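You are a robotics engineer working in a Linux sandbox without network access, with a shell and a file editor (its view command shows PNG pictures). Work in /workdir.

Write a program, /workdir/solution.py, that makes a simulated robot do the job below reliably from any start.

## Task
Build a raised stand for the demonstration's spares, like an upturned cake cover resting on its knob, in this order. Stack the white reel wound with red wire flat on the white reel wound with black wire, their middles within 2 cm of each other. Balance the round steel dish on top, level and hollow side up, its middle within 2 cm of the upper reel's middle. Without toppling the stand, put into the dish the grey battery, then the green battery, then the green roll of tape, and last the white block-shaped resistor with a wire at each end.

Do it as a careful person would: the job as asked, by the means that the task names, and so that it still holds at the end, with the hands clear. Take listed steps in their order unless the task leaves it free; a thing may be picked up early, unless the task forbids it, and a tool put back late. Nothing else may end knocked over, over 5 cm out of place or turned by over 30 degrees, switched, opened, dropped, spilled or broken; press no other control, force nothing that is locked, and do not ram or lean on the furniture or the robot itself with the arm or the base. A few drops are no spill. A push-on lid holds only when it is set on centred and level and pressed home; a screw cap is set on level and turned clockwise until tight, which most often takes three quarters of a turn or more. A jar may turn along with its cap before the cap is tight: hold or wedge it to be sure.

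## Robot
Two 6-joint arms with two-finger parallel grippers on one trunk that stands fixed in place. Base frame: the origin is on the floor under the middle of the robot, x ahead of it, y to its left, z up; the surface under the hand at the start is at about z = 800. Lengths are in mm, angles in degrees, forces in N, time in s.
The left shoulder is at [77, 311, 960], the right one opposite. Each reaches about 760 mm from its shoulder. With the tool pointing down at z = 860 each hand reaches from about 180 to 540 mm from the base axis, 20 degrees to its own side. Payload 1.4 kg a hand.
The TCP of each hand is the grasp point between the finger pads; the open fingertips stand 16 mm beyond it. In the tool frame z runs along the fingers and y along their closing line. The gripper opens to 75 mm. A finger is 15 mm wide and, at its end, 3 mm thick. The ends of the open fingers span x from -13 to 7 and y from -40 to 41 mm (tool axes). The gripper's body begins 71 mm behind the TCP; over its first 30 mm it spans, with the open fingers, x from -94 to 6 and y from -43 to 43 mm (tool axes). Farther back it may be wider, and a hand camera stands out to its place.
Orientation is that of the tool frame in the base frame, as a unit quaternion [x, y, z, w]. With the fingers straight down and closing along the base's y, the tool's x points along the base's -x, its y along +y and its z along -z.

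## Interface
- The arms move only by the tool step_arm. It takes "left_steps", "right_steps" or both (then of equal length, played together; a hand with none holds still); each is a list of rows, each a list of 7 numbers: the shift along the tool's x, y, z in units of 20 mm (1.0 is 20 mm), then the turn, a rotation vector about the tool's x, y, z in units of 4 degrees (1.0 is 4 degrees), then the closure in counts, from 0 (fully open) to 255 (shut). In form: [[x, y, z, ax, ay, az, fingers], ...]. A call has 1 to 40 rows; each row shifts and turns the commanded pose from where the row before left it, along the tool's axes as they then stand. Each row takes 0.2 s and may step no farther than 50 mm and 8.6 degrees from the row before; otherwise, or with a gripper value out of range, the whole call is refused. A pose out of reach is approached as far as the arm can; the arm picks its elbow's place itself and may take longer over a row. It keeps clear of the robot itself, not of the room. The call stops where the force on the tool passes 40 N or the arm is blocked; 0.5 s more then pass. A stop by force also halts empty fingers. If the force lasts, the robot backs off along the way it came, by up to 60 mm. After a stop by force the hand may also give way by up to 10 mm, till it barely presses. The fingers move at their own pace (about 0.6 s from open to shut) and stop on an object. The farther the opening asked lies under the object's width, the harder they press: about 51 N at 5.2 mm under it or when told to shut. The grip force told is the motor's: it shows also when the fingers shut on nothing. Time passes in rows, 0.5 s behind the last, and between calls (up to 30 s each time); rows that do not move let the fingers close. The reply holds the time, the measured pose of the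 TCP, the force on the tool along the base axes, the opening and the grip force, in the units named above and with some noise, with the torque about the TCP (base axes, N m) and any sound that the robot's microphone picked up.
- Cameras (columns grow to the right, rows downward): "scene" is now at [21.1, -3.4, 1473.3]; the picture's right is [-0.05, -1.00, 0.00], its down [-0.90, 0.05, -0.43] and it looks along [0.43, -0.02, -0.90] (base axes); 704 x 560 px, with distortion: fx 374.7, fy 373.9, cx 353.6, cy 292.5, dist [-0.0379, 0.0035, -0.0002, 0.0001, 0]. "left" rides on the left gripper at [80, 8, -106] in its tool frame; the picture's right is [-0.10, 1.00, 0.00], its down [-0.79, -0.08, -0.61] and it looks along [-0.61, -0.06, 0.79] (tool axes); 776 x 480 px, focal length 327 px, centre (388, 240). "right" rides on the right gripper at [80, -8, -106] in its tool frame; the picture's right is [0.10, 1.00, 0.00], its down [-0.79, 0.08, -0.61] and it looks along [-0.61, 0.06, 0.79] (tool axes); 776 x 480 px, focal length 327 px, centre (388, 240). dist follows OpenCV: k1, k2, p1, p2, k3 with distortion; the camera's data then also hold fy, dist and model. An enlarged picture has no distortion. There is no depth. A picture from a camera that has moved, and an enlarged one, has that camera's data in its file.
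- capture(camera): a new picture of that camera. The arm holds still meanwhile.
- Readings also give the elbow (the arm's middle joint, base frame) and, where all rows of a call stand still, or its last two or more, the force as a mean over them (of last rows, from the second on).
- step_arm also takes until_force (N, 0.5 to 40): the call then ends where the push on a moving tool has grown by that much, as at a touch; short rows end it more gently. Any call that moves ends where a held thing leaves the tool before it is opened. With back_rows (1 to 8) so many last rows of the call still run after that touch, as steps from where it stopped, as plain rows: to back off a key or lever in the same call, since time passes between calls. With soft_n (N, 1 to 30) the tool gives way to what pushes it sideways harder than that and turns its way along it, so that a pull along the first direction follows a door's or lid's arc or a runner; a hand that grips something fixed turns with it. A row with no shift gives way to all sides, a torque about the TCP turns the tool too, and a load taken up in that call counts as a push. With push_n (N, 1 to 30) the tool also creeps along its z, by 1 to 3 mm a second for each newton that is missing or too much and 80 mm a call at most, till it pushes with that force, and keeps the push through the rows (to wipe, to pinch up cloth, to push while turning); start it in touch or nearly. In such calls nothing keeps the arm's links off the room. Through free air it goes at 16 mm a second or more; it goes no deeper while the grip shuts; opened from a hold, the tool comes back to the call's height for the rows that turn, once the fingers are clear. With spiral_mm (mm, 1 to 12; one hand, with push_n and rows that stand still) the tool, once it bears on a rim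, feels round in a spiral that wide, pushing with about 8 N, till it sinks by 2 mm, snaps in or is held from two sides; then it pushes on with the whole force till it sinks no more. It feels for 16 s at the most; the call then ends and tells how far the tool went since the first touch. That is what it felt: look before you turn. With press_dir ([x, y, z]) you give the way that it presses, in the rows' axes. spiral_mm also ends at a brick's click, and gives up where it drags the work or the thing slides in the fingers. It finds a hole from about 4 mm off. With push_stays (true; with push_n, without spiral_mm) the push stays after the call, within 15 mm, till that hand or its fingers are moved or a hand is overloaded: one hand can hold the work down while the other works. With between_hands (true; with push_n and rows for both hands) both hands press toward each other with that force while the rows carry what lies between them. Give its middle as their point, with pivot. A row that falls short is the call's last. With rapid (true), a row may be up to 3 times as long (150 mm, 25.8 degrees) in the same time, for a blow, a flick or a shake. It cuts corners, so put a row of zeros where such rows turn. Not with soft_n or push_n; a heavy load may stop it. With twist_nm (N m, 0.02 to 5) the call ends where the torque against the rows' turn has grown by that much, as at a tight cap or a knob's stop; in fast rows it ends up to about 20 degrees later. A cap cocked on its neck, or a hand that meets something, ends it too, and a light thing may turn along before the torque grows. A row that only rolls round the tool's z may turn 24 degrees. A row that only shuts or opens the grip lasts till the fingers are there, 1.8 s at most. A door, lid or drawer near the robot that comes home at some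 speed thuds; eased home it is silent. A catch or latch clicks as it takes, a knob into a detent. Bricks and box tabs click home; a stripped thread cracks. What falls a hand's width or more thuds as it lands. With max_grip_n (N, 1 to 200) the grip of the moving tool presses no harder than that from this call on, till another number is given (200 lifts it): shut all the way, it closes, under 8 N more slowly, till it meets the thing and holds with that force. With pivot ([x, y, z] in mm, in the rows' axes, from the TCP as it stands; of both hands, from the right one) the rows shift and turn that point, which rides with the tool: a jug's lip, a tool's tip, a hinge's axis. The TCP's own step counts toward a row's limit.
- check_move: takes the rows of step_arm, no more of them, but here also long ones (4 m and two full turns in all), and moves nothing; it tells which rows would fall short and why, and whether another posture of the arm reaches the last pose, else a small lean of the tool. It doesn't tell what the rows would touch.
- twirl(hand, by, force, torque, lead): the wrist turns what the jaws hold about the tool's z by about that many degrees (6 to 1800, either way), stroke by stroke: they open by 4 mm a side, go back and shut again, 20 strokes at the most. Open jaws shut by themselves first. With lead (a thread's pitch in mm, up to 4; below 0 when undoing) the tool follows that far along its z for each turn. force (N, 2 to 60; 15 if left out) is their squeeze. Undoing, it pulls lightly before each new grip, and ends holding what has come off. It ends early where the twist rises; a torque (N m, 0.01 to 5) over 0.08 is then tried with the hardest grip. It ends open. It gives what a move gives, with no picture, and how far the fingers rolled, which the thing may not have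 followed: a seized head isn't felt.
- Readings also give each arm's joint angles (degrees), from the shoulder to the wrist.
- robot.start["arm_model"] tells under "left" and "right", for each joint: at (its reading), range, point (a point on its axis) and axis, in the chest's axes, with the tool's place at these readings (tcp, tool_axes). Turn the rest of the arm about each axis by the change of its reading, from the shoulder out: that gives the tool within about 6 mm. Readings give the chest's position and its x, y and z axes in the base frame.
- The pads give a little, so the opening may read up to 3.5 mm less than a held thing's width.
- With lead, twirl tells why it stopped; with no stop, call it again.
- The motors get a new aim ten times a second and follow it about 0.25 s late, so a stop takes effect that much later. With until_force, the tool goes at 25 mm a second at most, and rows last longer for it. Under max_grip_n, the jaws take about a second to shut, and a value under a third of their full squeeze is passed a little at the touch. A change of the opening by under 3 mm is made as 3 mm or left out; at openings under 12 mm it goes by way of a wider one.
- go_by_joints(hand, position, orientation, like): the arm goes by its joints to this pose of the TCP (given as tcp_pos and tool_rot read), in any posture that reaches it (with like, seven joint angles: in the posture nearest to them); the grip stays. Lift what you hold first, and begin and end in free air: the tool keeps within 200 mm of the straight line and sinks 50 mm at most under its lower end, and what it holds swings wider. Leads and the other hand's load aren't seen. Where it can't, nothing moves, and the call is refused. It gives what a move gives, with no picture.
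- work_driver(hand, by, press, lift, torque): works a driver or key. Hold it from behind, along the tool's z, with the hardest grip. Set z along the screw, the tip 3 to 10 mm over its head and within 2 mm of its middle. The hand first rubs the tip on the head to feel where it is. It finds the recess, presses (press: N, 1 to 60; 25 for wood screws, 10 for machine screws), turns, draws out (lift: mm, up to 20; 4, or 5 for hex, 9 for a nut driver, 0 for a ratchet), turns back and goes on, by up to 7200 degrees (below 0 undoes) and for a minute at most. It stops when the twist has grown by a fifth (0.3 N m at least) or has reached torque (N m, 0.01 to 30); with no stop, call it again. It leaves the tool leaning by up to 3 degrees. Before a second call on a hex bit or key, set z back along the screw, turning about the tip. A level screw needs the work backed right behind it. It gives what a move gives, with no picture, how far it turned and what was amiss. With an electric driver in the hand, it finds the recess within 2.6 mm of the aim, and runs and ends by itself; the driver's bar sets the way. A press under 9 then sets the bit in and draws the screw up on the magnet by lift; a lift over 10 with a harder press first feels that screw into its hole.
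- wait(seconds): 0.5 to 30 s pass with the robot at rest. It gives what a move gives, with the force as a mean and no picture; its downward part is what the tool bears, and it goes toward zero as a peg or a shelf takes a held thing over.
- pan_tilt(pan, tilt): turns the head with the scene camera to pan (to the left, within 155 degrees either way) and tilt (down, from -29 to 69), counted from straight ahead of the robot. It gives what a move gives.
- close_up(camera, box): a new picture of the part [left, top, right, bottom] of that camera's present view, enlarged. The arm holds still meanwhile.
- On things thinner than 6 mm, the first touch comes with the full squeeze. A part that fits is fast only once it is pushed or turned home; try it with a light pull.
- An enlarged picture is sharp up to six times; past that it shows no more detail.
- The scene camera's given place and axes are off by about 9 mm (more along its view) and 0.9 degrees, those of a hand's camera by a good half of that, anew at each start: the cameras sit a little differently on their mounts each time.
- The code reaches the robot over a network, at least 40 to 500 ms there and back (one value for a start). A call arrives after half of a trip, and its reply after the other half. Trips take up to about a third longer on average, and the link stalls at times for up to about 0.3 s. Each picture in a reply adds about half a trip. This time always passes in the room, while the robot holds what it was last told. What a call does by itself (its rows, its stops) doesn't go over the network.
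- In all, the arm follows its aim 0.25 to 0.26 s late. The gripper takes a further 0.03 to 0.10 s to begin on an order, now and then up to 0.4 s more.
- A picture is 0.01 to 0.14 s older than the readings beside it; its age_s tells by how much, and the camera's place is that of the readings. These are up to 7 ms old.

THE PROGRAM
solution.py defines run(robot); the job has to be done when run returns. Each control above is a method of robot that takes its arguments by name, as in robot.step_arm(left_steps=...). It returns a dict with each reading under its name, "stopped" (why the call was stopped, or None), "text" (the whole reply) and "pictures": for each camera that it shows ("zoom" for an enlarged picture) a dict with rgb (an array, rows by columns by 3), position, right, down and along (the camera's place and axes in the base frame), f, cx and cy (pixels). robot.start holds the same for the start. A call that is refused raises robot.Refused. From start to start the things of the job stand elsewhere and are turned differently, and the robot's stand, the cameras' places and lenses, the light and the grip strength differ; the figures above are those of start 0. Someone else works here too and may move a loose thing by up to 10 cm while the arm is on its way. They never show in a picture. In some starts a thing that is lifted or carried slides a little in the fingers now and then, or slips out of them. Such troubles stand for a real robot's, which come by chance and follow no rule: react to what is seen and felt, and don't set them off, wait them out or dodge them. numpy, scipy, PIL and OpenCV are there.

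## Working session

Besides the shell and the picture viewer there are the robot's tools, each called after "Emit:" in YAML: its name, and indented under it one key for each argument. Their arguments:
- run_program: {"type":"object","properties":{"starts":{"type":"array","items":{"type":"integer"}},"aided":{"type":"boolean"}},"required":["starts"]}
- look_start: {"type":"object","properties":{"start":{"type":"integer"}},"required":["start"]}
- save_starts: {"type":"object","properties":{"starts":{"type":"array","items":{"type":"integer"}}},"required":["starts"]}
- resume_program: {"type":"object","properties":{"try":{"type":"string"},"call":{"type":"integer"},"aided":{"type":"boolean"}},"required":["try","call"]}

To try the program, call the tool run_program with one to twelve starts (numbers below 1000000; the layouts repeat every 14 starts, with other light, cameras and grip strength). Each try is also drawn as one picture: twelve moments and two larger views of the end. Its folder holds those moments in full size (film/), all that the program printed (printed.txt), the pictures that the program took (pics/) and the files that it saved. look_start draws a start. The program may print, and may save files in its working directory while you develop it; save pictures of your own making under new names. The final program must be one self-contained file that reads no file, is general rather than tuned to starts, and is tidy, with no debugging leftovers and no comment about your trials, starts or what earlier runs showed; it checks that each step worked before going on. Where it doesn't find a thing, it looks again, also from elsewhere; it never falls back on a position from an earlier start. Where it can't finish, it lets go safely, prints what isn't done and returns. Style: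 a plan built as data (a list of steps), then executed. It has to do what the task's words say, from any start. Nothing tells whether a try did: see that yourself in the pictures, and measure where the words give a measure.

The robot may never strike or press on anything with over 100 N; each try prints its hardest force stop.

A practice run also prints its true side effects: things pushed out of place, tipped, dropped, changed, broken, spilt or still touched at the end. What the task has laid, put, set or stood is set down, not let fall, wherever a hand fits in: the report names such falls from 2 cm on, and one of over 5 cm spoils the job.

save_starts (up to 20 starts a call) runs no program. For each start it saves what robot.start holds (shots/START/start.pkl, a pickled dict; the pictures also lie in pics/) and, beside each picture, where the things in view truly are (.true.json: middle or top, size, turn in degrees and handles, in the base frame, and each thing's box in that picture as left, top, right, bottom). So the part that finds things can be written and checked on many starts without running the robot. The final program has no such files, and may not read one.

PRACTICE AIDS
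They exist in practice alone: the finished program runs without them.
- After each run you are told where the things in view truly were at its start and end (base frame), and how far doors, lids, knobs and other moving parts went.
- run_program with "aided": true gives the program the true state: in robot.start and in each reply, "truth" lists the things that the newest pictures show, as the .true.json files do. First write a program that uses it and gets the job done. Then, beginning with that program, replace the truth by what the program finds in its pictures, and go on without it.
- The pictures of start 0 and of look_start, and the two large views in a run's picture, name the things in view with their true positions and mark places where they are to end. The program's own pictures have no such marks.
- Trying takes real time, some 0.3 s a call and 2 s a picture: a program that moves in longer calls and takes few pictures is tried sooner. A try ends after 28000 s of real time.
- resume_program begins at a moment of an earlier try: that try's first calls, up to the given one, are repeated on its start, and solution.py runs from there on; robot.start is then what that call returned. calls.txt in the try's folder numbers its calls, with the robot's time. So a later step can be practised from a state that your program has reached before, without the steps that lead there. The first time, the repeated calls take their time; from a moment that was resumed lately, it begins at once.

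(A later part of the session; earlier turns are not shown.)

```bash
cd /workdir && cat runs/007_start0/printed.txt | cut -c1-220 | head -300
```

```text
[17 10s]   map dish [434.1 125.8 800. ] yaw 0 tilt 0.0 | true [430.0, 130.0, 821.0] z800 tilt 0 yaw -90.0
[17 10s]   map tape [ 506.9 -129.8  800. ] yaw 0 tilt 0.0 | true [507.0, -126.0, 809.0] z800 tilt 0 yaw -50.0
[17 10s]   map black reel [456.   3. 800.] yaw 0 tilt 0.0 | true [454.0, 7.0, 812.0] z800 tilt 0 yaw 18.0
[17 10s]   map red reel [482.2 259.1 800. ] yaw 0 tilt 0.0 | true [477.0, 265.0, 812.0] z800 tilt 0 yaw -150.0
[17 10s]   map grey battery [ 542.9 -273.   800. ] yaw 89 tilt 0.0 | true [545.0, -266.0, 807.0] z800 tilt 0 yaw -90.0
[17 10s]   map green battery [ 333.8 -314.8  800. ] yaw 135 tilt 0.0 | true [335.0, -314.0, 807.0] z800 tilt 0 yaw 136.0
[17 10s]   map resistor [ 359.6 -189.8  800. ] yaw 168 tilt 0.0 | true [359.0, -188.0, 804.0] z800 tilt 0 yaw -11.0
[17 10s] choose red reel ('left', 'yaw -6 lean 16 side -0', 'room 13') 0.4s
[19 23s]   sight left None True fix [ 5.1 -4.2 -0.7  1.5 -1.  -1.1] marks dish:0.9 tape:1.0 black:1.0 red r:1.0
[21 25s]   sight left red reel True fix [-1.3 -4.7  1.3  0.2  0.2 -0.3] marks dish:0.9 red r:1.0 at [482.2 259.2 800. ] | true [477.0, 265.0, 812.0] z800 tilt 0 yaw -150.0
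[23 29s]   settle [ 1.4 -0.1  5.8] -> [ 0.2 -0.2  0.7  0.1 -0.2 -0. ] lead [-1.5  0.3 -5.8]
[24 29s]   sight left red reel True fix [-0.3 -0.1  0.8  0.1 -0.1 -0.1] marks dish:0.9 red r:1.0* at [482.5 259.2 800. ] | true [477.0, 265.0, 812.0] z800 tilt 0 yaw -150.0
[26 32s]   settle [ 1.6 -0.7  6.1] -> [ 0.3 -0.2  0.4 -0.1 -0.1 -0.1] lead [-1.8  0.8 -5.8]
[27 32s]   sight left red reel True fix [ 0.6 -0.2  0.6  0.1  0.  -0. ] marks red r:0.7 at [482.3 259.3 800. ] | true [477.0, 265.0, 812.0] z800 tilt 0 yaw -150.0
[28 33s]   settle [ 1.2 -0.5  1. ] -> [ 0.1 -0.  -0.7  0.2 -0.1  0. ] lead [-1.8  0.7 -5. ]
[29 35s]   grip left (0,) 51.7 moved [-0.7 -0.5 -1.2]
[31 37s]   sight left None True fix [-0.7  0.8 -0.9 -0.1  0.1 -0. ] marks dish:0.9 load True d[-1.4  0.5 -0.9 -0.6 -1.4 -0.1] at [477.7 259.9 820.5] tilt 0.6 | true [473.0, 266.0, 832.0] z820 tilt 1 yaw -150.0
[33 42s]   sight left black reel True fix [ 4.1  4.2  0.1  0.2 -0.1  0.7] marks black:1.0 green:1.0* resis:1.0 at [456.    2.8 800. ] | true [454.0, 7.0, 812.0] z800 tilt 0 yaw 18.0 load True d[ 0.3  0.  -0.4 -0.   0.1 -
[35 45s]   settle [1.2 1.7 5.2] -> [ 1.2  0.2  0.9 -0.1 -0.4  0.2] lead [-2.2 -1.8 -5.5]
[36 45s]   sight left None True fix [-0.1  0.  -0.2  0.  -0.  -0. ] marks green:0.8* resis:1.0 load True d[ 0.3  0.1 -0.3 -0.   0.1 -0.1] at [457.    3.3 835.5] tilt 0.3 | true [457.0, 7.0, 847.0] z835 tilt 0 yaw 178.0
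[38 48s]   settle [1.2 0.6 6. ] -> [ 0.5  0.6  0.1 -0.  -0.3  0.2] lead [-1.6 -1.2 -5.4]
[39 48s]   sight left None True fix [-0.1 -0.   0.1 -0.  -0.  -0. ] marks resis:1.0 load True d[ 0.   0.  -0.1 -0.  -0.  -0. ] at [456.5   3.5 824.8] tilt 0.4 | true [456.0, 7.0, 836.0] z824 tilt 1 yaw 178.0
[39 48s]   settle [0.4 0.6 0.3] -> [ 0.4  0.6  0.3 -0.  -0.4  0.2] lead [-1.6 -1.2 -5.4]
[40 50s]   grip left (61,) 60.9 moved [-0.1  0.  -0.2]
grey battery cost 1.7707450819174773
green battery cost 0.6925621329240379
tape cost 1.6206883080807817
resistor cost 0.2054294935429065
[41 52s] choose dish ('left', 'yaw -36 lean 20 side 11', 'room 45') 0.4s
[43 55s]   sight left dish True fix [-1.   1.5 -2.4 -0.2  0.7 -0.1] marks dish:0.9 resis:1.0 red r:1.0* at [434.  125.5 800. ] | true [430.0, 130.0, 821.0] z800 tilt 0 yaw -90.0
[45 58s]   settle [ 0.9 -1.9  4.8] -> [-0.7  0.1  0.  -0.1 -0.2  0. ] lead [-0.1  1.5 -4.3]
[46 58s]   sight left dish True fix [-0.4  0.1  0.9 -0.1  0.  -0. ] marks dish:0.9 resis:1.0 red r:1.0 at [434.3 125.2 800. ] | true [430.0, 130.0, 821.0] z800 tilt 0 yaw -90.0
[48 61s]   settle [ 0.9 -1.9  5.1] -> [-0.5 -0.3  0.3 -0.3 -0.2 -0. ] lead [-0.4  2.  -4.8]
[49 61s]   sight left dish True fix [ 0.3 -0.2  0.1 -0.1 -0.1 -0.1] marks dish:0.8 resis:1.0 red r:1.0 at [434.6 125.1 800. ] | true [430.0, 130.0, 821.0] z800 tilt 0 yaw -90.0
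[49 61s]   settle [-0.5 -0.4  0.4] -> [-0.5 -0.4  0.4 -0.4 -0.3 -0.1] lead [-0.4  2.  -4.8]
[50 62s]   grip left (0,) 2.4 moved [7.6 2.5 4.4]
[52 64s]   sight left None True fix [-0.4  0.1 -0.6  0.1  0.  -0.1] marks resis:1.0 load False d[0. 0. 0. 0. 0. 0.] at [432.8 132.6 819.6] tilt 2.6 | true [422.0, 136.0, 832.0] z801 tilt 6 yaw -86.0
[53 64s]   watch False [0. 0. 0. 0. 0. 0.] [432.8 132.6 819.6] tilt 2.6 | true [422.0, 136.0, 832.0] z801 tilt 6 yaw -86.0
[55 68s]   watch False [0. 0. 0. 0. 0. 0.] [448.6   8.3 872.4] tilt 1.8 | true [441.0, 12.0, 885.0] z848 tilt 9 yaw -97.0
[58 72s]   settle [-2.5  1.8  1.4] -> [0.6 0.6 0.3 0.3 0.  0.2] lead [ 2.8 -3.9 -1.9]
[59 72s]   watch False [0. 0. 0. 0. 0. 0.] [457.6   6.  858.9] tilt 0.3 | true [450.0, 11.0, 873.0] z839 tilt 7 yaw -97.0
[65 79s]   settle [3.  1.1 7.4] -> [ 1.4  1.4  4.7  0.5 -1.6  0. ] lead [-11.7  -6.3 -18.5]
[66 79s]   watch False [0. 0. 0. 0. 0. 0.] [459.6   6.8 855.2] tilt 1.7 | true [451.0, 11.0, 871.0] z842 tilt 4 yaw -98.0
[71 84s]   settle [1.4 1.4 4.7] -> [ 0.1  0.8  4.2 -0.2 -2.   0. ] lead [-12.9  -9.4 -18. ]
[72 86s]   grip left (24,) 24.5 moved [-8.8 -6.6 -8.5]
[76 94s] choose grey battery ('right', 'yaw 89 lean 16 side -0', 'room 70') 2.3s
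[78 101s]   sight right None True fix [-1.   1.1  4.9 -0.6 -1.5 -2.8] marks tape:1.0* grey :0.8* resis:1.0 dish:1.0
[80 105s]   sight right grey battery True fix [ 0.7 -2.3 -0.8  0.  -0.1  0. ] marks tape:1.0 resis:1.0 at [ 543.2 -262.6  800. ] | true [545.0, -266.0, 807.0] z800 tilt 0 yaw -90.0
[81 107s] choose grey battery ('right', 'yaw 87 lean 16 side 0', 'room 70') 2.3s
[83 111s]   sight right grey battery True fix [ 0.1 -0.4 -0.9 -0.1 -0.  -0. ] marks grey :0.8 at [ 543.2 -262.4  800. ] | true [545.0, -266.0, 807.0] z800 tilt 0 yaw -90.0
[85 114s]   settle [ 2.2 -2.6  7.2] -> [-0.  -1.1  0.4 -0.1 -0.2 -0.1] lead [-2.   3.5 -6.8]
[86 114s]   sight right grey battery True fix [-1.4 -0.6 -0.6 -0.1  0.1  0.1] marks grey :0.8 at [ 543.4 -262.3  800. ] | true [545.0, -266.0, 807.0] z800 tilt 0 yaw -90.0
[92 121s]   settle [ 2.  -1.9  7. ] -> [ 1.3 -1.   3.9 -0.3 -0.5 -0.2] lead [ -8.7   7.1 -17.9]
[93 121s]   sight right grey battery True fix [ 0.1 -0.6 -0.5 -0.  -0.   0. ] marks grey :0.9 at [ 543.4 -262.1  800. ] | true [545.0, -266.0, 807.0] z800 tilt 0 yaw -90.0
[98 127s]   settle [ 1.4 -1.7  3.5] -> [ 1.1 -1.4  3.4 -0.3 -0.7 -0.2] lead [-15.2  12.9 -17.4]
[99 129s]   grip right (0,) 13.3 moved [-5.6  0.7 -0.4]
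[101 131s]   sight right None False fix [0. 0. 0. 0. 0. 0.] marks  load True d[-2.6  0.1 -0.5 -0.1  7.1 -0.1] at [ 534.3 -260.1  819.1] tilt 7.7 | true [535.0, -264.0, 824.0] z814 tilt 43 yaw -91.0
[103 137s]   sight right dish True fix [ 3.3  1.3 -5.5  0.1  0.3  0. ] marks tape:1.0 dish:0.9 at [457.3   4.6 848. ] | true [450.0, 10.0, 869.0] z848 tilt 0 yaw -98.0 load False d[0. 0. 0. 0. 0. 0.] at [453.  -36.  918.
[105 140s]   settle [ 0.5 -1.6  3.4] -> [ 0.9 -0.3  1.1  0.4 -0.1  0. ] lead [-1.3  1.6 -4.2]
[106 140s]   sight right dish True fix [-0.1 -0.6  0.5  0.   0.1 -0.1] marks tape:1.0 dish:0.9* at [457.2   4.4 848. ] | true [450.0, 10.0, 869.0] z848 tilt 0 yaw -98.0 load False d[0. 0. 0. 0. 0. 0.] at [450.1 -36.2 874
[112 147s]   settle [ 1.1 -0.4  6.8] -> [-0.4 -1.8 -0.6 -0.5 -0.3 -0.1] lead [ -1.1   5.7 -13.4]
[113 147s]   sight right dish False fix [ 0.1 -0.1  0.9 -0.1 -0.1 -0. ] marks tape:0.8 at [457.2   4.4 848. ] | true [444.0, 4.0, 873.0] z816 tilt 21 yaw -93.0 load False d[0. 0. 0. 0. 0. 0.] at [449.  -37.7 853.4] tilt 
[118 153s]   settle [-0.3 -1.9  0.3] -> [ 0.1  1.3 -5.7  0.   0.8  0.1] lead [1.3 2.2 8.6]
[119 154s]   grip right (21,) 21.1 moved [-0.1  0.3  0.1]
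[123 162s] choose green battery ('right', 'yaw -60 lean 28 side 0', 'room 48') 3.0s
[125 168s]   sight right green battery True fix [-0.3  8.5  1.4  0.2 -0.6 -1.2] marks green:0.8 at [ 338.5 -311.9  800. ] | true [335.0, -314.0, 807.0] z800 tilt 0 yaw 136.0
[127 171s]   settle [ 2.7 -0.4  3.2] -> [-0.9 -0.3 -0.8 -0.2 -0.1 -0.1] lead [-1.4  0.6 -2. ]
[128 171s]   sight right green battery True fix [ 0.2 -0.7 -3.6  0.1  0.1 -0.1] marks green:0.6 resis:0.8 at [ 338.4 -312.6  800. ] | true [335.0, -314.0, 807.0] z800 tilt 0 yaw 136.0
[129 173s] choose green battery ('right', 'yaw -48 lean 28 side 0', 'room 51') 2.9s
[131 177s]   sight right green battery True fix [-0.2 -0.3 -0.7  0.   0.1 -0. ] marks green:0.7 resis:0.5* at [ 338.5 -312.5  800. ] | true [335.0, -314.0, 807.0] z800 tilt 0 yaw 136.0
[133 181s]   settle [ 1.5 -0.8  3. ] -> [ 0.   0.4 -0.3 -0.  -0.1 -0. ] lead [-1.3  0.3 -2.4]
[134 181s]   sight right green battery True fix [ 1.8 -2.1  3.6 -0.3 -0.4 -0. ] marks green:0.9 resis:1.0* at [ 338.1 -312.1  800. ] | true [335.0, -314.0, 807.0] z800 tilt 0 yaw 136.0
[137 185s]   settle [ 1.6 -1.   3.4] -> [-0.2 -0.6 -0.5 -0.2  0.   0. ] lead [-0.9  2.4 -2.4]
[138 185s]   sight right green battery True fix [ 0.2 -1.   1.6 -0.2 -0.2 -0.1] marks green:0.8 resis:1.0 at [ 338.1 -312.2  800. ] | true [335.0, -314.0, 807.0] z800 tilt 0 yaw 136.0
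[143 190s]   settle [ 0.  -1.4  1. ] -> [-0.5  0.  -1.   0.1  0.2  0. ] lead [1.3 0.6 2.4]
[144 193s]   grip right (0,) 12.9 moved [-0.4  0.4  0.9]
[146 194s]   sight right None True fix [-0.1  1.2 -0.4  0.1  0.1  0.1] marks resis:0.9 load True d[-0.3 -0.4  0.4  0.3  1.4 -0.4] at [ 333.9 -312.3  825.1] tilt 2.3 | true [332.0, -314.0, 832.0] z825 tilt 0 yaw 136.0
[148 202s]   sight right dish False fix [0. 0. 0. 0. 0. 0.] marks  at [457.2   4.4 848. ] | true [425.0, -14.0, 839.0] z779 tilt 29 yaw -42.0 load True d[-0.8  0.   0.1 -0.1 -1.2 -0. ] at [498.3  -2.9 925.5] tilt 1.1 | t
[150 205s]   settle [ 1.3 -1.2  6.7] -> [-0.1 -0.9 -0.3  0.   0.1 -0.2] lead [-1.   2.  -5.7]
[151 205s]   sight right dish False fix [0. 0. 0. 0. 0. 0.] marks  at [457.2   4.4 848. ] | true [425.0, -14.0, 839.0] z779 tilt 29 yaw -42.0 load True d[-2.7 -0.1 -1.  -0.   7.5 -0.3] at [497.9   1.3 874.9] tilt 7.5 | t
[157 212s]   settle [7.2 2.7 1.4] -> [ 3.7  0.6  1.9  0.4 -1.7 -0.2] lead [-17.7  -5.1 -10.7]
[158 212s]   sight right dish False fix [0. 0. 0. 0. 0. 0.] marks  at [457.2   4.4 848. ] | true [422.0, -12.0, 835.0] z783 tilt 21 yaw -44.0 load True d[-1.8  0.1 -0.7 -0.1  5.7 -0.2] at [501.6   2.1 859.9] tilt 5.0 | t
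[163 218s]   settle [4.5 2.6 2.5] -> [ 6.6 -0.1  0.1 -0.  -2.2 -0.2] lead [-20.6  -6.  -12.3]
[164 219s]   grip right (21,) 20.7 moved [-3.4 -1.1 -2.4]
[168 229s] choose tape ('right', 'yaw 20 lean 16 side 0', 'room 14') 2.5s
[170 236s]   sight right tape True fix [  2.8 -14.9  -0.2  -0.4  -0.9  -0.7] marks tape:1.0 at [ 509.  -133.6  800. ] | true [507.0, -126.0, 809.0] z800 tilt 0 yaw -50.0
[172 239s]   settle [ 1.2 -2.6  6.5] -> [ 0.5 -0.3  0.5  0.1 -0.2 -0.2] lead [-1.7  2.5 -6.4]
[173 239s]   sight right tape True fix [ 0.5 -0.5 -0.3  0.1 -0.1 -0.1] marks tape:1.0 at [ 508.9 -133.5  800. ] | true [507.0, -126.0, 809.0] z800 tilt 0 yaw -50.0
[176 243s]   settle [ 3.1 -0.7  6.5] -> [ 0.2  0.2  0.1 -0.   0.  -0. ] lead [-3.4  1.3 -6.2]
[177 243s]   sight right tape True fix [-0.  -0.1 -0.4  0.2 -0.  -0. ] marks tape:1.0 at [ 508.9 -133.4  800. ] | true [507.0, -126.0, 809.0] z800 tilt 0 yaw -50.0
[177 243s]   settle [ 0.2  0.  -0.3] -> [ 0.2  0.  -0.3  0.1 -0.  -0. ] lead [-3.4  1.3 -6.2]
[178 245s]   grip right (0,) 59.5 moved [-0.8 -0.1 -1.3]
[180 247s]   sight right None False fix [0. 0. 0. 0. 0. 0.] marks  load True d[-0.9 -0.1 -1.6  0.2  0.3  0. ] at [ 505.8 -135.2  819.7] tilt 1.6 | true [504.0, -127.0, 829.0] z818 tilt 1 yaw -50.0
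[182 252s]   sight right dish False fix [0. 0. 0. 0. 0. 0.] marks  at [457.2   4.4 848. ] | true [413.0, -14.0, 835.0] z785 tilt 21 yaw -46.0 load True d[-0.2  0.   0.3  0.1  0.  -0.2] at [450.5  10.7 925.2] tilt 0.2 | t
[188 260s]   settle [5.7 2.4 4.7] -> [ 0.5 -0.1  3.3  0.3 -0.6 -0.2] lead [-13.8  -5.4 -16.7]
[189 260s]   sight right dish False fix [0. 0. 0. 0. 0. 0.] marks  at [457.2   4.4 848. ] | true [410.0, -19.0, 837.0] z799 tilt 14 yaw -44.0 load True d[ 0.1  0.1 -0.1 -0.2 -0.1 -0. ] at [449.8  12.3 876.4] tilt 0.7 | t
[195 267s]   settle [10.7  7.9 15.1] -> [ 8.6  6.  12.4  2.6 -3.1 -0.1] lead [-22.8 -20.2 -26.2]
[196 267s]   sight right dish False fix [0. 0. 0. 0. 0. 0.] marks  at [457.2   4.4 848. ] | true [416.0, -12.0, 845.0] z823 tilt 1 yaw -44.0 load True d[-0.  -0.  -0.   0.1 -0.  -0.1] at [458.9  19.3 865.9] tilt 4.1 | tr
[201 273s]   settle [ 8.6  6.  12.4] -> [ 8.4  5.6 12.4  2.4 -3.1  0. ] lead [-22.6 -19.8 -26.2]
[202 274s]   grip right (69,) 69.4 moved [-17.4 -14.6 -16.4]
[206 282s] choose resistor ('right', 'yaw -15 lean 22 side 0', 'room 64') 0.6s
[208 287s]   sight right resistor True fix [ 7.6  6.5  1.8  0.6 -0.7  0.6] marks resis:0.6 at [ 365.9 -190.8  800. ] | true [359.0, -188.0, 804.0] z800 tilt 0 yaw -11.0
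[210 290s]   settle [0.9 1.7 3.3] -> [0.2 0.5 0.4 0.3 0.1 0.2] lead [-1.  -2.1 -3.4]
[211 290s]   sight right resistor True fix [ 0.8  1.4  0.1  0.1 -0.1  0.1] marks resis:0.7 at [ 365.7 -191.1  800. ] | true [359.0, -188.0, 804.0] z800 tilt 0 yaw -11.0
[213 293s]   settle [0.6 2.3 3.6] -> [ 0.2  0.4 -0.4  0.3 -0.3  0.2] lead [-0.7 -2.5 -2.8]
[214 293s]   sight right resistor False fix [0. 0. 0. 0. 0. 0.] marks  at [ 365.7 -191.1  800. ] | true [359.0, -188.0, 804.0] z800 tilt 0 yaw -11.0
[214 293s]   settle [ 0.2  0.4 -0.4] -> [ 0.2  0.4 -0.4  0.3 -0.3  0.2] lead [-0.7 -2.5 -2.8]
[215 295s]   grip right (0,) 8.8 moved [-0.5 -1.8 -1.1]
[217 297s]   sight right None False fix [0. 0. 0. 0. 0. 0.] marks  load True d[ 0.4 -0.4 -1.   0.7 -0.  -0.1] at [ 360.3 -193.8  824.2] tilt 1.6 | true [354.0, -192.0, 829.0] z824 tilt 1 yaw -12.0
[219 302s]   sight right dish False fix [0. 0. 0. 0. 0. 0.] marks  at [457.2   4.4 848. ] | true [428.0, -20.0, 835.0] z782 tilt 21 yaw -37.0 load True d[ 0.2 -0.1 -0.3  0.1  0.3 -0. ] at [451.    9.9 944. ] tilt 0.1 | t
[221 305s]   settle [ 1.1 -2.2 -1.3] -> [ 0.8 -0.4 -1.6 -0.2  0.1 -0.4] lead [-1.7  2.3  2.7]
[222 305s]   sight right dish False fix [0. 0. 0. 0. 0. 0.] marks  at [457.2   4.4 848. ] | true [428.0, -20.0, 835.0] z782 tilt 21 yaw -37.0 load False d[0. 0. 0. 0. 0. 0.] at [449.9  12.  890.6] tilt 0.2 | true [444.0,
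[228 312s]   settle [3.  0.7 6.6] -> [-1.5 -1.2  4.2 -0.1  0.   0. ] lead [-10.1  -5.2 -18.2]
[229 312s]   sight right dish False fix [0. 0. 0. 0. 0. 0.] marks  at [457.2   4.4 848. ] | true [424.0, -22.0, 837.0] z792 tilt 15 yaw -37.0 load False d[0. 0. 0. 0. 0. 0.] at [447.7  11.2 876.4] tilt 0.1 | true [442.0,
[234 318s]   settle [-1.5 -1.2  4.2] -> [ 0.7  0.5  3.3  0.1 -0.   0. ] lead [-11.5  -6.8 -17.3]
[235 320s]   grip right (17,) 17.0 moved [ -6.   -4.5 -11.9]
black reel | true [469.0, 23.0, 813.0] z800 tilt 1 yaw 23.0
red reel | true [527.0, 53.0, 812.0] z800 tilt 0 yaw -178.0
dish | true [427.0, -21.0, 834.0] z785 tilt 20 yaw -36.0
tape | true [400.0, -12.0, 832.0] z811 tilt 20 yaw -53.0
grey battery | true [391.0, -53.0, 817.0] z806 tilt 143 yaw 133.0
green battery | true [522.0, -9.0, 807.0] z800 tilt 90 yaw -118.0
resistor | true [441.0, 6.0, 864.0] z838 tilt 71 yaw 46.0



                                                                                                                                                                                                                            
.
```

```bash
cd /workdir && ls runs/007_start0 runs/007_start0/film && wc -l src/* dev/*.py
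```

```text
runs/007_start0:
calls.txt
film
film.png
log.pkl
pics
printed.txt
solution.py

runs/007_start0/film:
00_0s.png
01_17s.png
02_42s.png
03_61s.png
04_84s.png
05_101s.png
06_126s.png
07_152s.png
08_190s.png
09_229s.png
10_287s.png
11_328s.png
   17 src/a_head.py
   78 src/b_geom.py
  118 src/c_shapes.py
  209 src/d_vision.py
  180 src/e_arm.py
  271 src/f_bench.py
  176 src/g_plan.py
  158 src/h_job.py
   63 dev/hook.py
   28 dev/kin.py
   19 dev/lib.py
   10 dev/mont.py
   10 dev/tools_common.py
 1337 total
```

```bash
cd /workdir && cat src/a_head.py src/b_geom.py src/c_shapes.py src/d_vision.py
```

```text
"""Stack two reels, balance a dish on them and put four spares into the dish.

Lengths are in mm and angles in degrees. The head camera maps the bench. The arms'
readings are only roughly true, so each hand finds its own place in that map from
its camera before it takes or leaves anything.
"""
from dataclasses import dataclass, field

import cv2
import numpy as np
from scipy import ndimage
from scipy.optimize import least_squares
from scipy.spatial import cKDTree
from scipy.spatial.transform import Rotation

TABLE = 800.0
UP = np.array([0.0, 0.0, 1.0])


# ---------------------------------------------------------------- geometry

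def turn(vector):
    """Rotation matrix of a rotation vector."""
    return Rotation.from_rotvec(np.radians(vector)).as_matrix()


def turn_of(matrix):
    """Rotation vector of a rotation matrix."""
    return np.degrees(Rotation.from_matrix(matrix).as_rotvec())


def length(vector):
    return float(np.linalg.norm(vector))


def heading(angle):
    return np.array([np.cos(np.radians(angle)), np.sin(np.radians(angle)), 0.0])


def bearing(vector):
    return float(np.degrees(np.arctan2(vector[1], vector[0])))


def wrapped(angle):
    return (angle + 180) % 360 - 180


def squared_up(matrix):
    """The rotation nearest to a matrix of rounded axes."""
    return Rotation.from_matrix(matrix).as_matrix()


class Pose:
    """A rigid frame: place p and axes R (as columns)."""

    def __init__(self, p=(0, 0, 0), R=None):
        self.p = np.array(p, float)
        self.R = np.eye(3) if R is None else np.array(R, float)

    def __matmul__(self, other):
        return Pose(self.p + self.R @ other.p, self.R @ other.R)

    def __call__(self, points):
        return np.asarray(points, float) @ self.R.T + self.p

    def inverse(self):
        return Pose(-self.R.T @ self.p, self.R.T)

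    def moved(self, shift, by=(0, 0, 0)):
        return Pose(self.p + shift, turn(by) @ self.R)

    def minus(self, other):
        """The shift and the turn that lead from the other pose to this one."""
        return np.r_[self.p - other.p, turn_of(self.R @ other.R.T)]

    @property
    def yaw(self):
        return bearing(self.R[:, 0])

    @property
    def tilt(self):
        return float(np.degrees(np.arccos(np.clip(self.R[2, 2], -1, 1))))


def ring(radius, z, count=48):
    angles = np.linspace(0, 2 * np.pi, count, endpoint=False)
    return np.c_[radius * np.cos(angles), radius * np.sin(angles), np.full(count, float(z))]


def block(xs, ys, zs):
    return np.array([[x, y, z] for x in xs for y in ys for z in zs], float)


def lying_cylinder(radius, half):
    return np.vstack([ring(radius, x, 24)[:, [2, 0, 1]] for x in (-half, half)]) + radius * UP


# ---------------------------------------------------------------- the things

@dataclass
class Outline:
    """The convex outline of some points: `channel` is higher inside it (sign 1) or lower (-1)."""
    points: np.ndarray
    channel: str
    sign: int = 1


@dataclass
class Shape:
    """A kind of thing. Its origin is the middle of its foot; a long thing lies along its x."""
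    half: tuple
    height: float
    colour: str
    outlines: list
    round: bool = False
    wires: float = 0.0

    @property
    def reach(self):
        return self.half[0] + self.wires

    @property
    def hull(self):
        if self.round:
            return np.vstack([ring(self.half[0], z, 24) for z in (0, self.height)])
        x, y = self.reach, self.half[1]
        return block((-x, x), (-y, y), (0, self.height))

    @property
    def skin(self):
        """Points spread over the thing's sides, for keeping it clear of others."""
        if self.round:
            return np.vstack([self.hull, ring(self.half[0] / 2, 0, 8)])
        x, y = self.half
        wires = block(np.linspace(-self.reach, self.reach, 15), (0,), (self.height / 2,))
        return np.vstack([block(np.linspace(-x, x, 7), (-y, y), (0, self.height)), wires])


REEL = Shape((27, 27), 24, "white", round=True, outlines=[
    Outline(ring(27, 24), "bright"), Outline(ring(5.85, 24), "bright", -1)])
DISH = Shape((75, 75), 42, "other", round=True, outlines=[Outline(ring(74.7, 41, 96), "tint")])
TAPE = Shape((31, 31), 19, "green", round=True, outlines=[
    Outline(np.vstack([ring(31, 0), ring(31, 19)]), "green"), Outline(ring(20.25, 19), "green", -1)])
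GREY_CELL = Shape((25, 7), 14, "grey", [Outline(lying_cylinder(7.2, 24.6), "tint")])
GREEN_CELL = Shape((25, 7), 14, "green", [Outline(lying_cylinder(7.2, 24.6), "tint")])
RESISTOR = Shape((24, 5), 9, "white", [Outline(block((-24, 24), (-5, 5), (0, 9)), "tint")], wires=21)

SHAPES = {"black reel": REEL, "red reel": REEL, "dish": DISH, "tape": TAPE,
          "grey battery": GREY_CELL, "green battery": GREEN_CELL, "resistor": RESISTOR}


@dataclass
class Body:
    """Something whose pose is fitted; `slack` is how far it may be from `prior` (3 shifts, 3 turns)."""
    pose: Pose
    slack: tuple = (0, 0, 0, 0, 0, 0)
    outlines: list = field(default_factory=list)
    prior: Pose = None
    match: float = 0.0
    seen: float = 0.0

    def __post_init__(self):
        self.prior = self.prior or self.pose


# ---------------------------------------------------------------- a hand, in its tool frame

FULL_OPENING = 75.0
TIP = np.array([-0.5, 0.0, 16.0])
FINGER_SLANT = 21.0
# Cuts through a finger: z, far x, near x, thickness.
FINGER_CUTS = [(16, -6, 5, 3), (10, -11, 5, 4), (4, -17, 6, 5), (-2, -22, 6, 6), (-8, -28, 6, 7),
               (-14, -35, 7, 9.5), (-20, -42, 7, 12), (-26, -49, 7, 14.5), (-32, -57, 8, 17),
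               (-38, -68, 8, 19.5), (-44, -92, 8, 22), (-54, -92, 8, 22)]
FINGER_END = np.array([[5, 0, 16], [5, 2.8, 16.2], [-5.9, 0, 16], [5.5, 6.1, -4], [7, 0, -4],
                       [-18, 0, 2.4], [-24.6, 0, -8]])
PALM = block(np.linspace(-94, 8, 6), np.linspace(-45, 45, 5), (-56, -80))
WRIST = np.vstack([ring(36, z, 12) for z in (-90, -130, -170, -210)]) + [-44, 0, 0]
CAMERA = np.vstack([block((62, 80, 100), (-26, 0, 26), (-90, -108, -126)), block((20, 40), (-8, 8), (-112,))])


def both_fingers(points, opening):
    finger = points + [0, opening / 2, 0]
    return [finger, finger * [1, -1, 1]]


def finger_points(cuts):
    return np.vstack([block(np.linspace(far, near, 4), (0, thick), (z,)) for z, far, near, thick in cuts])


FINGER = finger_points(FINGER_CUTS)


def hand_parts(opening):
    """Nearly convex pieces that make up a hand; its camera comes last."""
    pieces = [finger_points(FINGER_CUTS[:5]), finger_points(FINGER_CUTS[4:10]), finger_points(FINGER_CUTS[9:])]
    return [part for piece in pieces for part in both_fingers(piece, opening)] + [PALM, WRIST, CAMERA]


def hand_points(opening):
    return np.vstack([*both_fingers(FINGER, opening), PALM, WRIST, CAMERA])


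DOWN = np.diag([-1.0, 1.0, -1.0])


def tool_axes(yaw, lean=0.0, side=0.0):
    """Fingers down and the camera behind; `lean` swings the tips ahead and `side` to the left."""
    return turn(UP * yaw) @ turn((0, -lean, 0)) @ turn((side, 0, 0)) @ DOWN


def tool_yaw(axes):
    return bearing(axes[:, 1]) - 90


# ---------------------------------------------------------------- pictures

def ramp(value, low, high):
    return np.clip((value - low) / (high - low), 0, 1).astype(np.float32)


def camera_pose(picture):
    axes = np.column_stack([picture[axis] for axis in ("right", "down", "along")])
    return Pose(picture["position"], squared_up(axes))


class View:
    """An undistorted picture, its colours measured against those of the bench top."""

    def __init__(self, picture, camera):
        self.camera = camera
        self.f = picture["f"]
        self.centre = np.array([picture["cx"], picture["cy"]]) - 0.5
        self.rgb = picture["rgb"].astype(np.float32)
        self.size = np.array(self.rgb.shape[1::-1])
        self.clear = np.ones(self.rgb.shape[:2], np.uint8)
        r, g, b = cv2.split(cv2.GaussianBlur(self.rgb, (0, 0), 0.7) / self.bench_colour())
        bright = (r + g + b) / 3
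        warm, green = r - b, g - (r + b) / 2
        tint = np.maximum(warm, green) / (bright + 0.1)
        self.channels = {"bright": bright / 4, "warm": np.minimum(warm, 0.45) * 1.5, "green": green,
                         "tint": np.minimum(tint, 0.25) * 2}
        other = ramp(np.maximum(tint, -warm / (bright + 0.1) - 0.1), 0.06, 0.13)
        greenish = ramp(green / (bright + 0.1), 0.15, 0.3)
        red = ramp((r - g) / (bright + 0.1), 0.35, 0.6)
        plain = ramp(warm / (bright + 0.1), 0.05, 0.11) * (1 - greenish) * (1 - red)
        white = ramp(bright, 1.45, 1.8)
        self.colours = {"other": other, "green": greenish, "red": red, "white": plain * white,
                        "grey": plain * (1 - ramp(bright, 1.7, 2.1)) * ramp(bright, 0.45, 0.65)}

    def bench_colour(self):
        """The bench top is the bluest of the large areas."""
        pixels = cv2.blur(self.rgb, (5, 5))[::4, ::4].reshape(-1, 3) + 1
        r, g, b = np.log(pixels).T
        usable = (pixels.min(1) > 25) & (pixels.max(1) < 240) & (abs(g - (r + b) / 2) < 0.12)
        usable &= b - r < 0.45
        if usable.sum() < 100:
            return np.median(pixels, 0)
        blue = (b - r)[usable]
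        return np.median(pixels[usable][abs(blue - np.percentile(blue, 85) + 0.02) < 0.05], 0)

    def project(self, points):
        local = self.camera.pose.inverse()(points)
        return self.centre + self.f * local[..., :2] / np.maximum(local[..., 2:], 1.0)

    def shows(self, point, margin=0):
        pixel = self.project(point)
        return bool((pixel > -margin).all() and (pixel < self.size + margin).all())

    def on_level(self, pixel, level):
        """Where a pixel's ray meets a level plane."""
        eye = self.camera.pose
        ray = eye.R @ np.r_[(pixel - self.centre) / self.f, 1]
        return eye.p + ray * (level - eye.p[2]) / ray[2]

    def sample(self, image, pixels):
        pixels = np.clip(pixels, -10, 5000).astype(np.float32)
        return cv2.remap(image, pixels[..., 0], pixels[..., 1], cv2.INTER_LINEAR)

    def region(self, points, grow=0):
        """Mask of what the convex hull of the points covers."""
        mask = np.zeros_like(self.clear)
        hull = cv2.convexHull(np.clip(self.project(points), -9000, 9000).astype(np.int32))
        cv2.fillConvexPoly(mask, hull, 1)
        if grow:
            cv2.polylines(mask, [hull], True, int(grow > 0), 2 * abs(grow))
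        return mask > 0

    def hide(self, points, grow=5):
        self.clear[self.region(points, grow)] = 0

    def trace(self, outline, pose):
        """Points along the outline as seen from here, with their pixels and outward normals."""
        points = pose(outline.points)
        pixels = self.project(points)
        order = cv2.convexHull(pixels.astype(np.float32), returnPoints=False)[:, 0]
        order = np.r_[order, order[0]]
        points, pixels = points[order], pixels[order]
        sides = np.diff(pixels, axis=0)
        run = np.r_[0, np.cumsum(np.linalg.norm(sides, axis=1) + 1e-6)]
        count = int(np.clip(run[-1] / 4, 8, 120))
        at = (np.arange(count) + 0.5) * run[-1] / count
        side = np.searchsorted(run, at) - 1
        share = ((at - run[side]) / np.diff(run)[side])[:, None]
        points = points[side] * (1 - share) + points[side + 1] * share
        normals = sides[side][:, ::-1] * [1, -1] / np.diff(run)[side, None]
        return points, self.project(points), normals

    def edges(self, outline, pose, reach):
        """For each point of the outline: how far out the picture's edge is, if it is found at all."""
        points, pixels, normals = self.trace(outline, pose)
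        steps = np.arange(-reach - 2, reach + 2.1, 0.5)
        lines = pixels[:, None] + steps[:, None] * normals[:, None]
        along = normals[:, None, ::-1] * [-1, 1]
        profile = sum(self.sample(self.channels[outline.channel], lines + k * along) for k in (-1.5, 0, 1.5))
        fall = -outline.sign * ndimage.gaussian_filter1d(profile / 3, 1.6, axis=1, order=1)[:, 3:-3] * 2
        steps = steps[3:-3]
        peak = (fall[:, 1:-1] >= fall[:, :-2]) & (fall[:, 1:-1] > fall[:, 2:]) & (fall[:, 1:-1] > 0.018)
        merit = peak * fall[:, 1:-1] / (1 + (steps[1:-1] / reach) ** 2)
        best, rows = merit.argmax(1) + 1, np.arange(len(points))
        before, top, after = (fall[rows, best + k] for k in (-1, 0, 1))
        offset = steps[best] + 0.25 * (before - after) / np.minimum(before - 2 * top + after, -1e-9)
        visible = self.sample(self.clear, lines).min(1) > 0
        return points, pixels + np.clip(offset, -99, 99)[:, None] * normals, normals, visible, merit.max(1) > 0


def fit(sightings, reaches=(8, 5, 3, 2, 2)):
    """Move cameras and bodies until the outlines lie on the edges; a sighting is (view, body)."""
    bodies = list({id(b): b for view, body in sightings for b in (view.camera, body)}.values())
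    column = {id(body): 6 * k for k, body in enumerate(bodies)}
    traces = [(view, body, outline) for view, body in sightings for outline in body.outlines]
    slack = np.r_[np.concatenate([body.slack for body in bodies]), np.full(len(traces), 0.4)]
    free = slack > 0
    swell = np.zeros(len(traces))
    for reach in reaches:
        found = []
        for view, body, outline in traces:
            points, *rest = view.edges(outline, body.pose, reach)
            found.append((body.pose.inverse()(points), *rest))
        for _ in range(3):
            off = np.r_[np.concatenate([body.pose.minus(body.prior) for body in bodies]), swell]
            stiffness = np.where(free, 1 / np.maximum(slack, 1e-6) ** 2, 0)
            normal, pull = np.diag(stiffness), -stiffness * off
            tally = {id(body): np.zeros(3) for body in bodies}
            for k, ((view, body, _), (local, edge, normals, visible, hit)) in enumerate(zip(traces, found)):
                points, camera = body.pose(local), view.camera.pose
                miss = ((edge - view.project(points)) * normals).sum(1) - swell[k]
                x = camera.inverse()(points)
                slope = np.c_[normals, -(normals * x[:, :2]).sum(1) / x[:, 2]] * view.f / x[:, 2:]
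                slope = slope @ camera.R.T
                rows = np.zeros((len(points), len(slack)))
                for who, sign in ((body, 1), (view.camera, -1)):
                    lever = np.radians(np.cross(points - who.pose.p, slope))
                    rows[:, column[id(who)]:column[id(who)] + 6] = sign * np.c_[slope, lever]
                rows[:, 6 * len(bodies) + k] = 1
                weight = visible * hit / (1 + (miss / (0.3 * reach)) ** 2) ** 2
                normal += rows.T @ (rows * weight[:, None])
                pull += rows.T @ (weight * miss)
                tally[id(body)] += (visible & hit & (abs(miss) < 1.3)).sum(), visible.sum(), len(visible)
            step = np.zeros(len(slack))
            step[free] = np.linalg.solve(normal[np.ix_(free, free)], pull[free])
            for k, body in enumerate(bodies):
                body.pose = body.pose.moved(step[6 * k:6 * k + 3], step[6 * k + 3:6 * k + 6])
            swell += step[6 * len(bodies):]
    for body in bodies:
        good, visible, total = tally[id(body)]
        body.match, body.seen = good / max(visible, 1), visible / max(total, 1)


def search(view, shape, centre, half, foot=TABLE, count=3):
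    """The likeliest poses of a shape that rests at height `foot`, within `half` (x, y) of `centre`."""
    cell = 3.0 if shape is DISH else 1.5
    margin = shape.half[0] + 18
    xs, ys = (np.arange(c - h - margin, c + h + margin, cell) for c, h in zip(centre, half))
    level = foot + shape.height * (1.0 if shape.round else 0.6)
    pixels = view.project(np.stack(np.broadcast_arrays(xs[:, None], ys, level), -1))
    known = view.sample(view.clear, pixels).astype(np.float32)
    own = view.sample(view.colours[shape.colour], pixels) * known
    alien = own if shape.round or shape.colour == "green" else view.sample(view.colours["other"], pixels) * known
    span = np.arange(-int(margin / cell), int(margin / cell) + 1) * cell
    dx, dy = np.meshgrid(span, span, indexing="ij")

    def mean(image, kernel):
        kernel = kernel.astype(np.float32) / kernel.sum()
        cover = cv2.filter2D(known, -1, kernel, borderType=cv2.BORDER_CONSTANT)
        return cv2.filter2D(image, -1, kernel, borderType=cv2.BORDER_CONSTANT) / (cover + 1e-3), cover

    yaws = [0] if shape.round else list(range(0, 180, 10))
    scores = []
    for yaw in yaws:
        c, s, _ = heading(yaw)
        if shape.round:
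            out = np.hypot(dx, dy) - shape.half[0]
        else:
            out = np.maximum(abs(c * dx + s * dy) - shape.half[0], abs(c * dy - s * dx) - shape.half[1])
        hollow = (out < -10) & (shape is TAPE)
        inside, cover = mean(own, (out < -1) & ~hollow)
        around, _ = mean(alien, (out > 5) & (out < 12) | hollow & (out < -15))
        scores.append((inside - around) * ramp(cover, 0.3, 0.7))
    scores = np.array(scores)
    score, poses = scores.max(0), []
    while len(poses) < count and score.max() > 0.3:
        i, j = np.unravel_index(score.argmax(), score.shape)
        poses.append((float(score[i, j]), Pose((xs[i], ys[j], foot), turn(UP * yaws[scores[:, i, j].argmax()]))))
        score = np.where(np.hypot(xs[:, None] - xs[i], ys - ys[j]) < 1.3 * shape.half[0], 0, score)
    return poses


def fit_mount(picture, nominal, opening):
    """Where a hand's camera really sits on the tool, from the fingertips in its picture; or None."""
    camera = Body(nominal, (6, 6, 6, 0.4, 0.4, 0.4))
    view = View(picture, camera)
    fingers = Body(Pose(), outlines=[Outline(end, "bright", -1) for end in both_fingers(FINGER_END, opening)])
    traces = [view.trace(outline, fingers.pose) for outline in fingers.outlines]
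    points, normals = (np.vstack([trace[k] for trace in traces]) for k in (0, 2))
    shifts = block(*[np.arange(-15, 15.1, 1.25)] * 3)
    pixels = view.project(points - shifts[:, None])
    light = np.log(view.channels["bright"] + 0.03)
    contrast = view.sample(light, pixels + 2.5 * normals) - view.sample(light, pixels - 2.5 * normals)
    camera.pose = nominal.moved(shifts[np.clip(contrast, -0.3, 0.3).sum(1).argmax()])
    fit([(view, fingers)], (4, 3, 2, 2))
    return camera.pose if fingers.match > 0.45 else None
```

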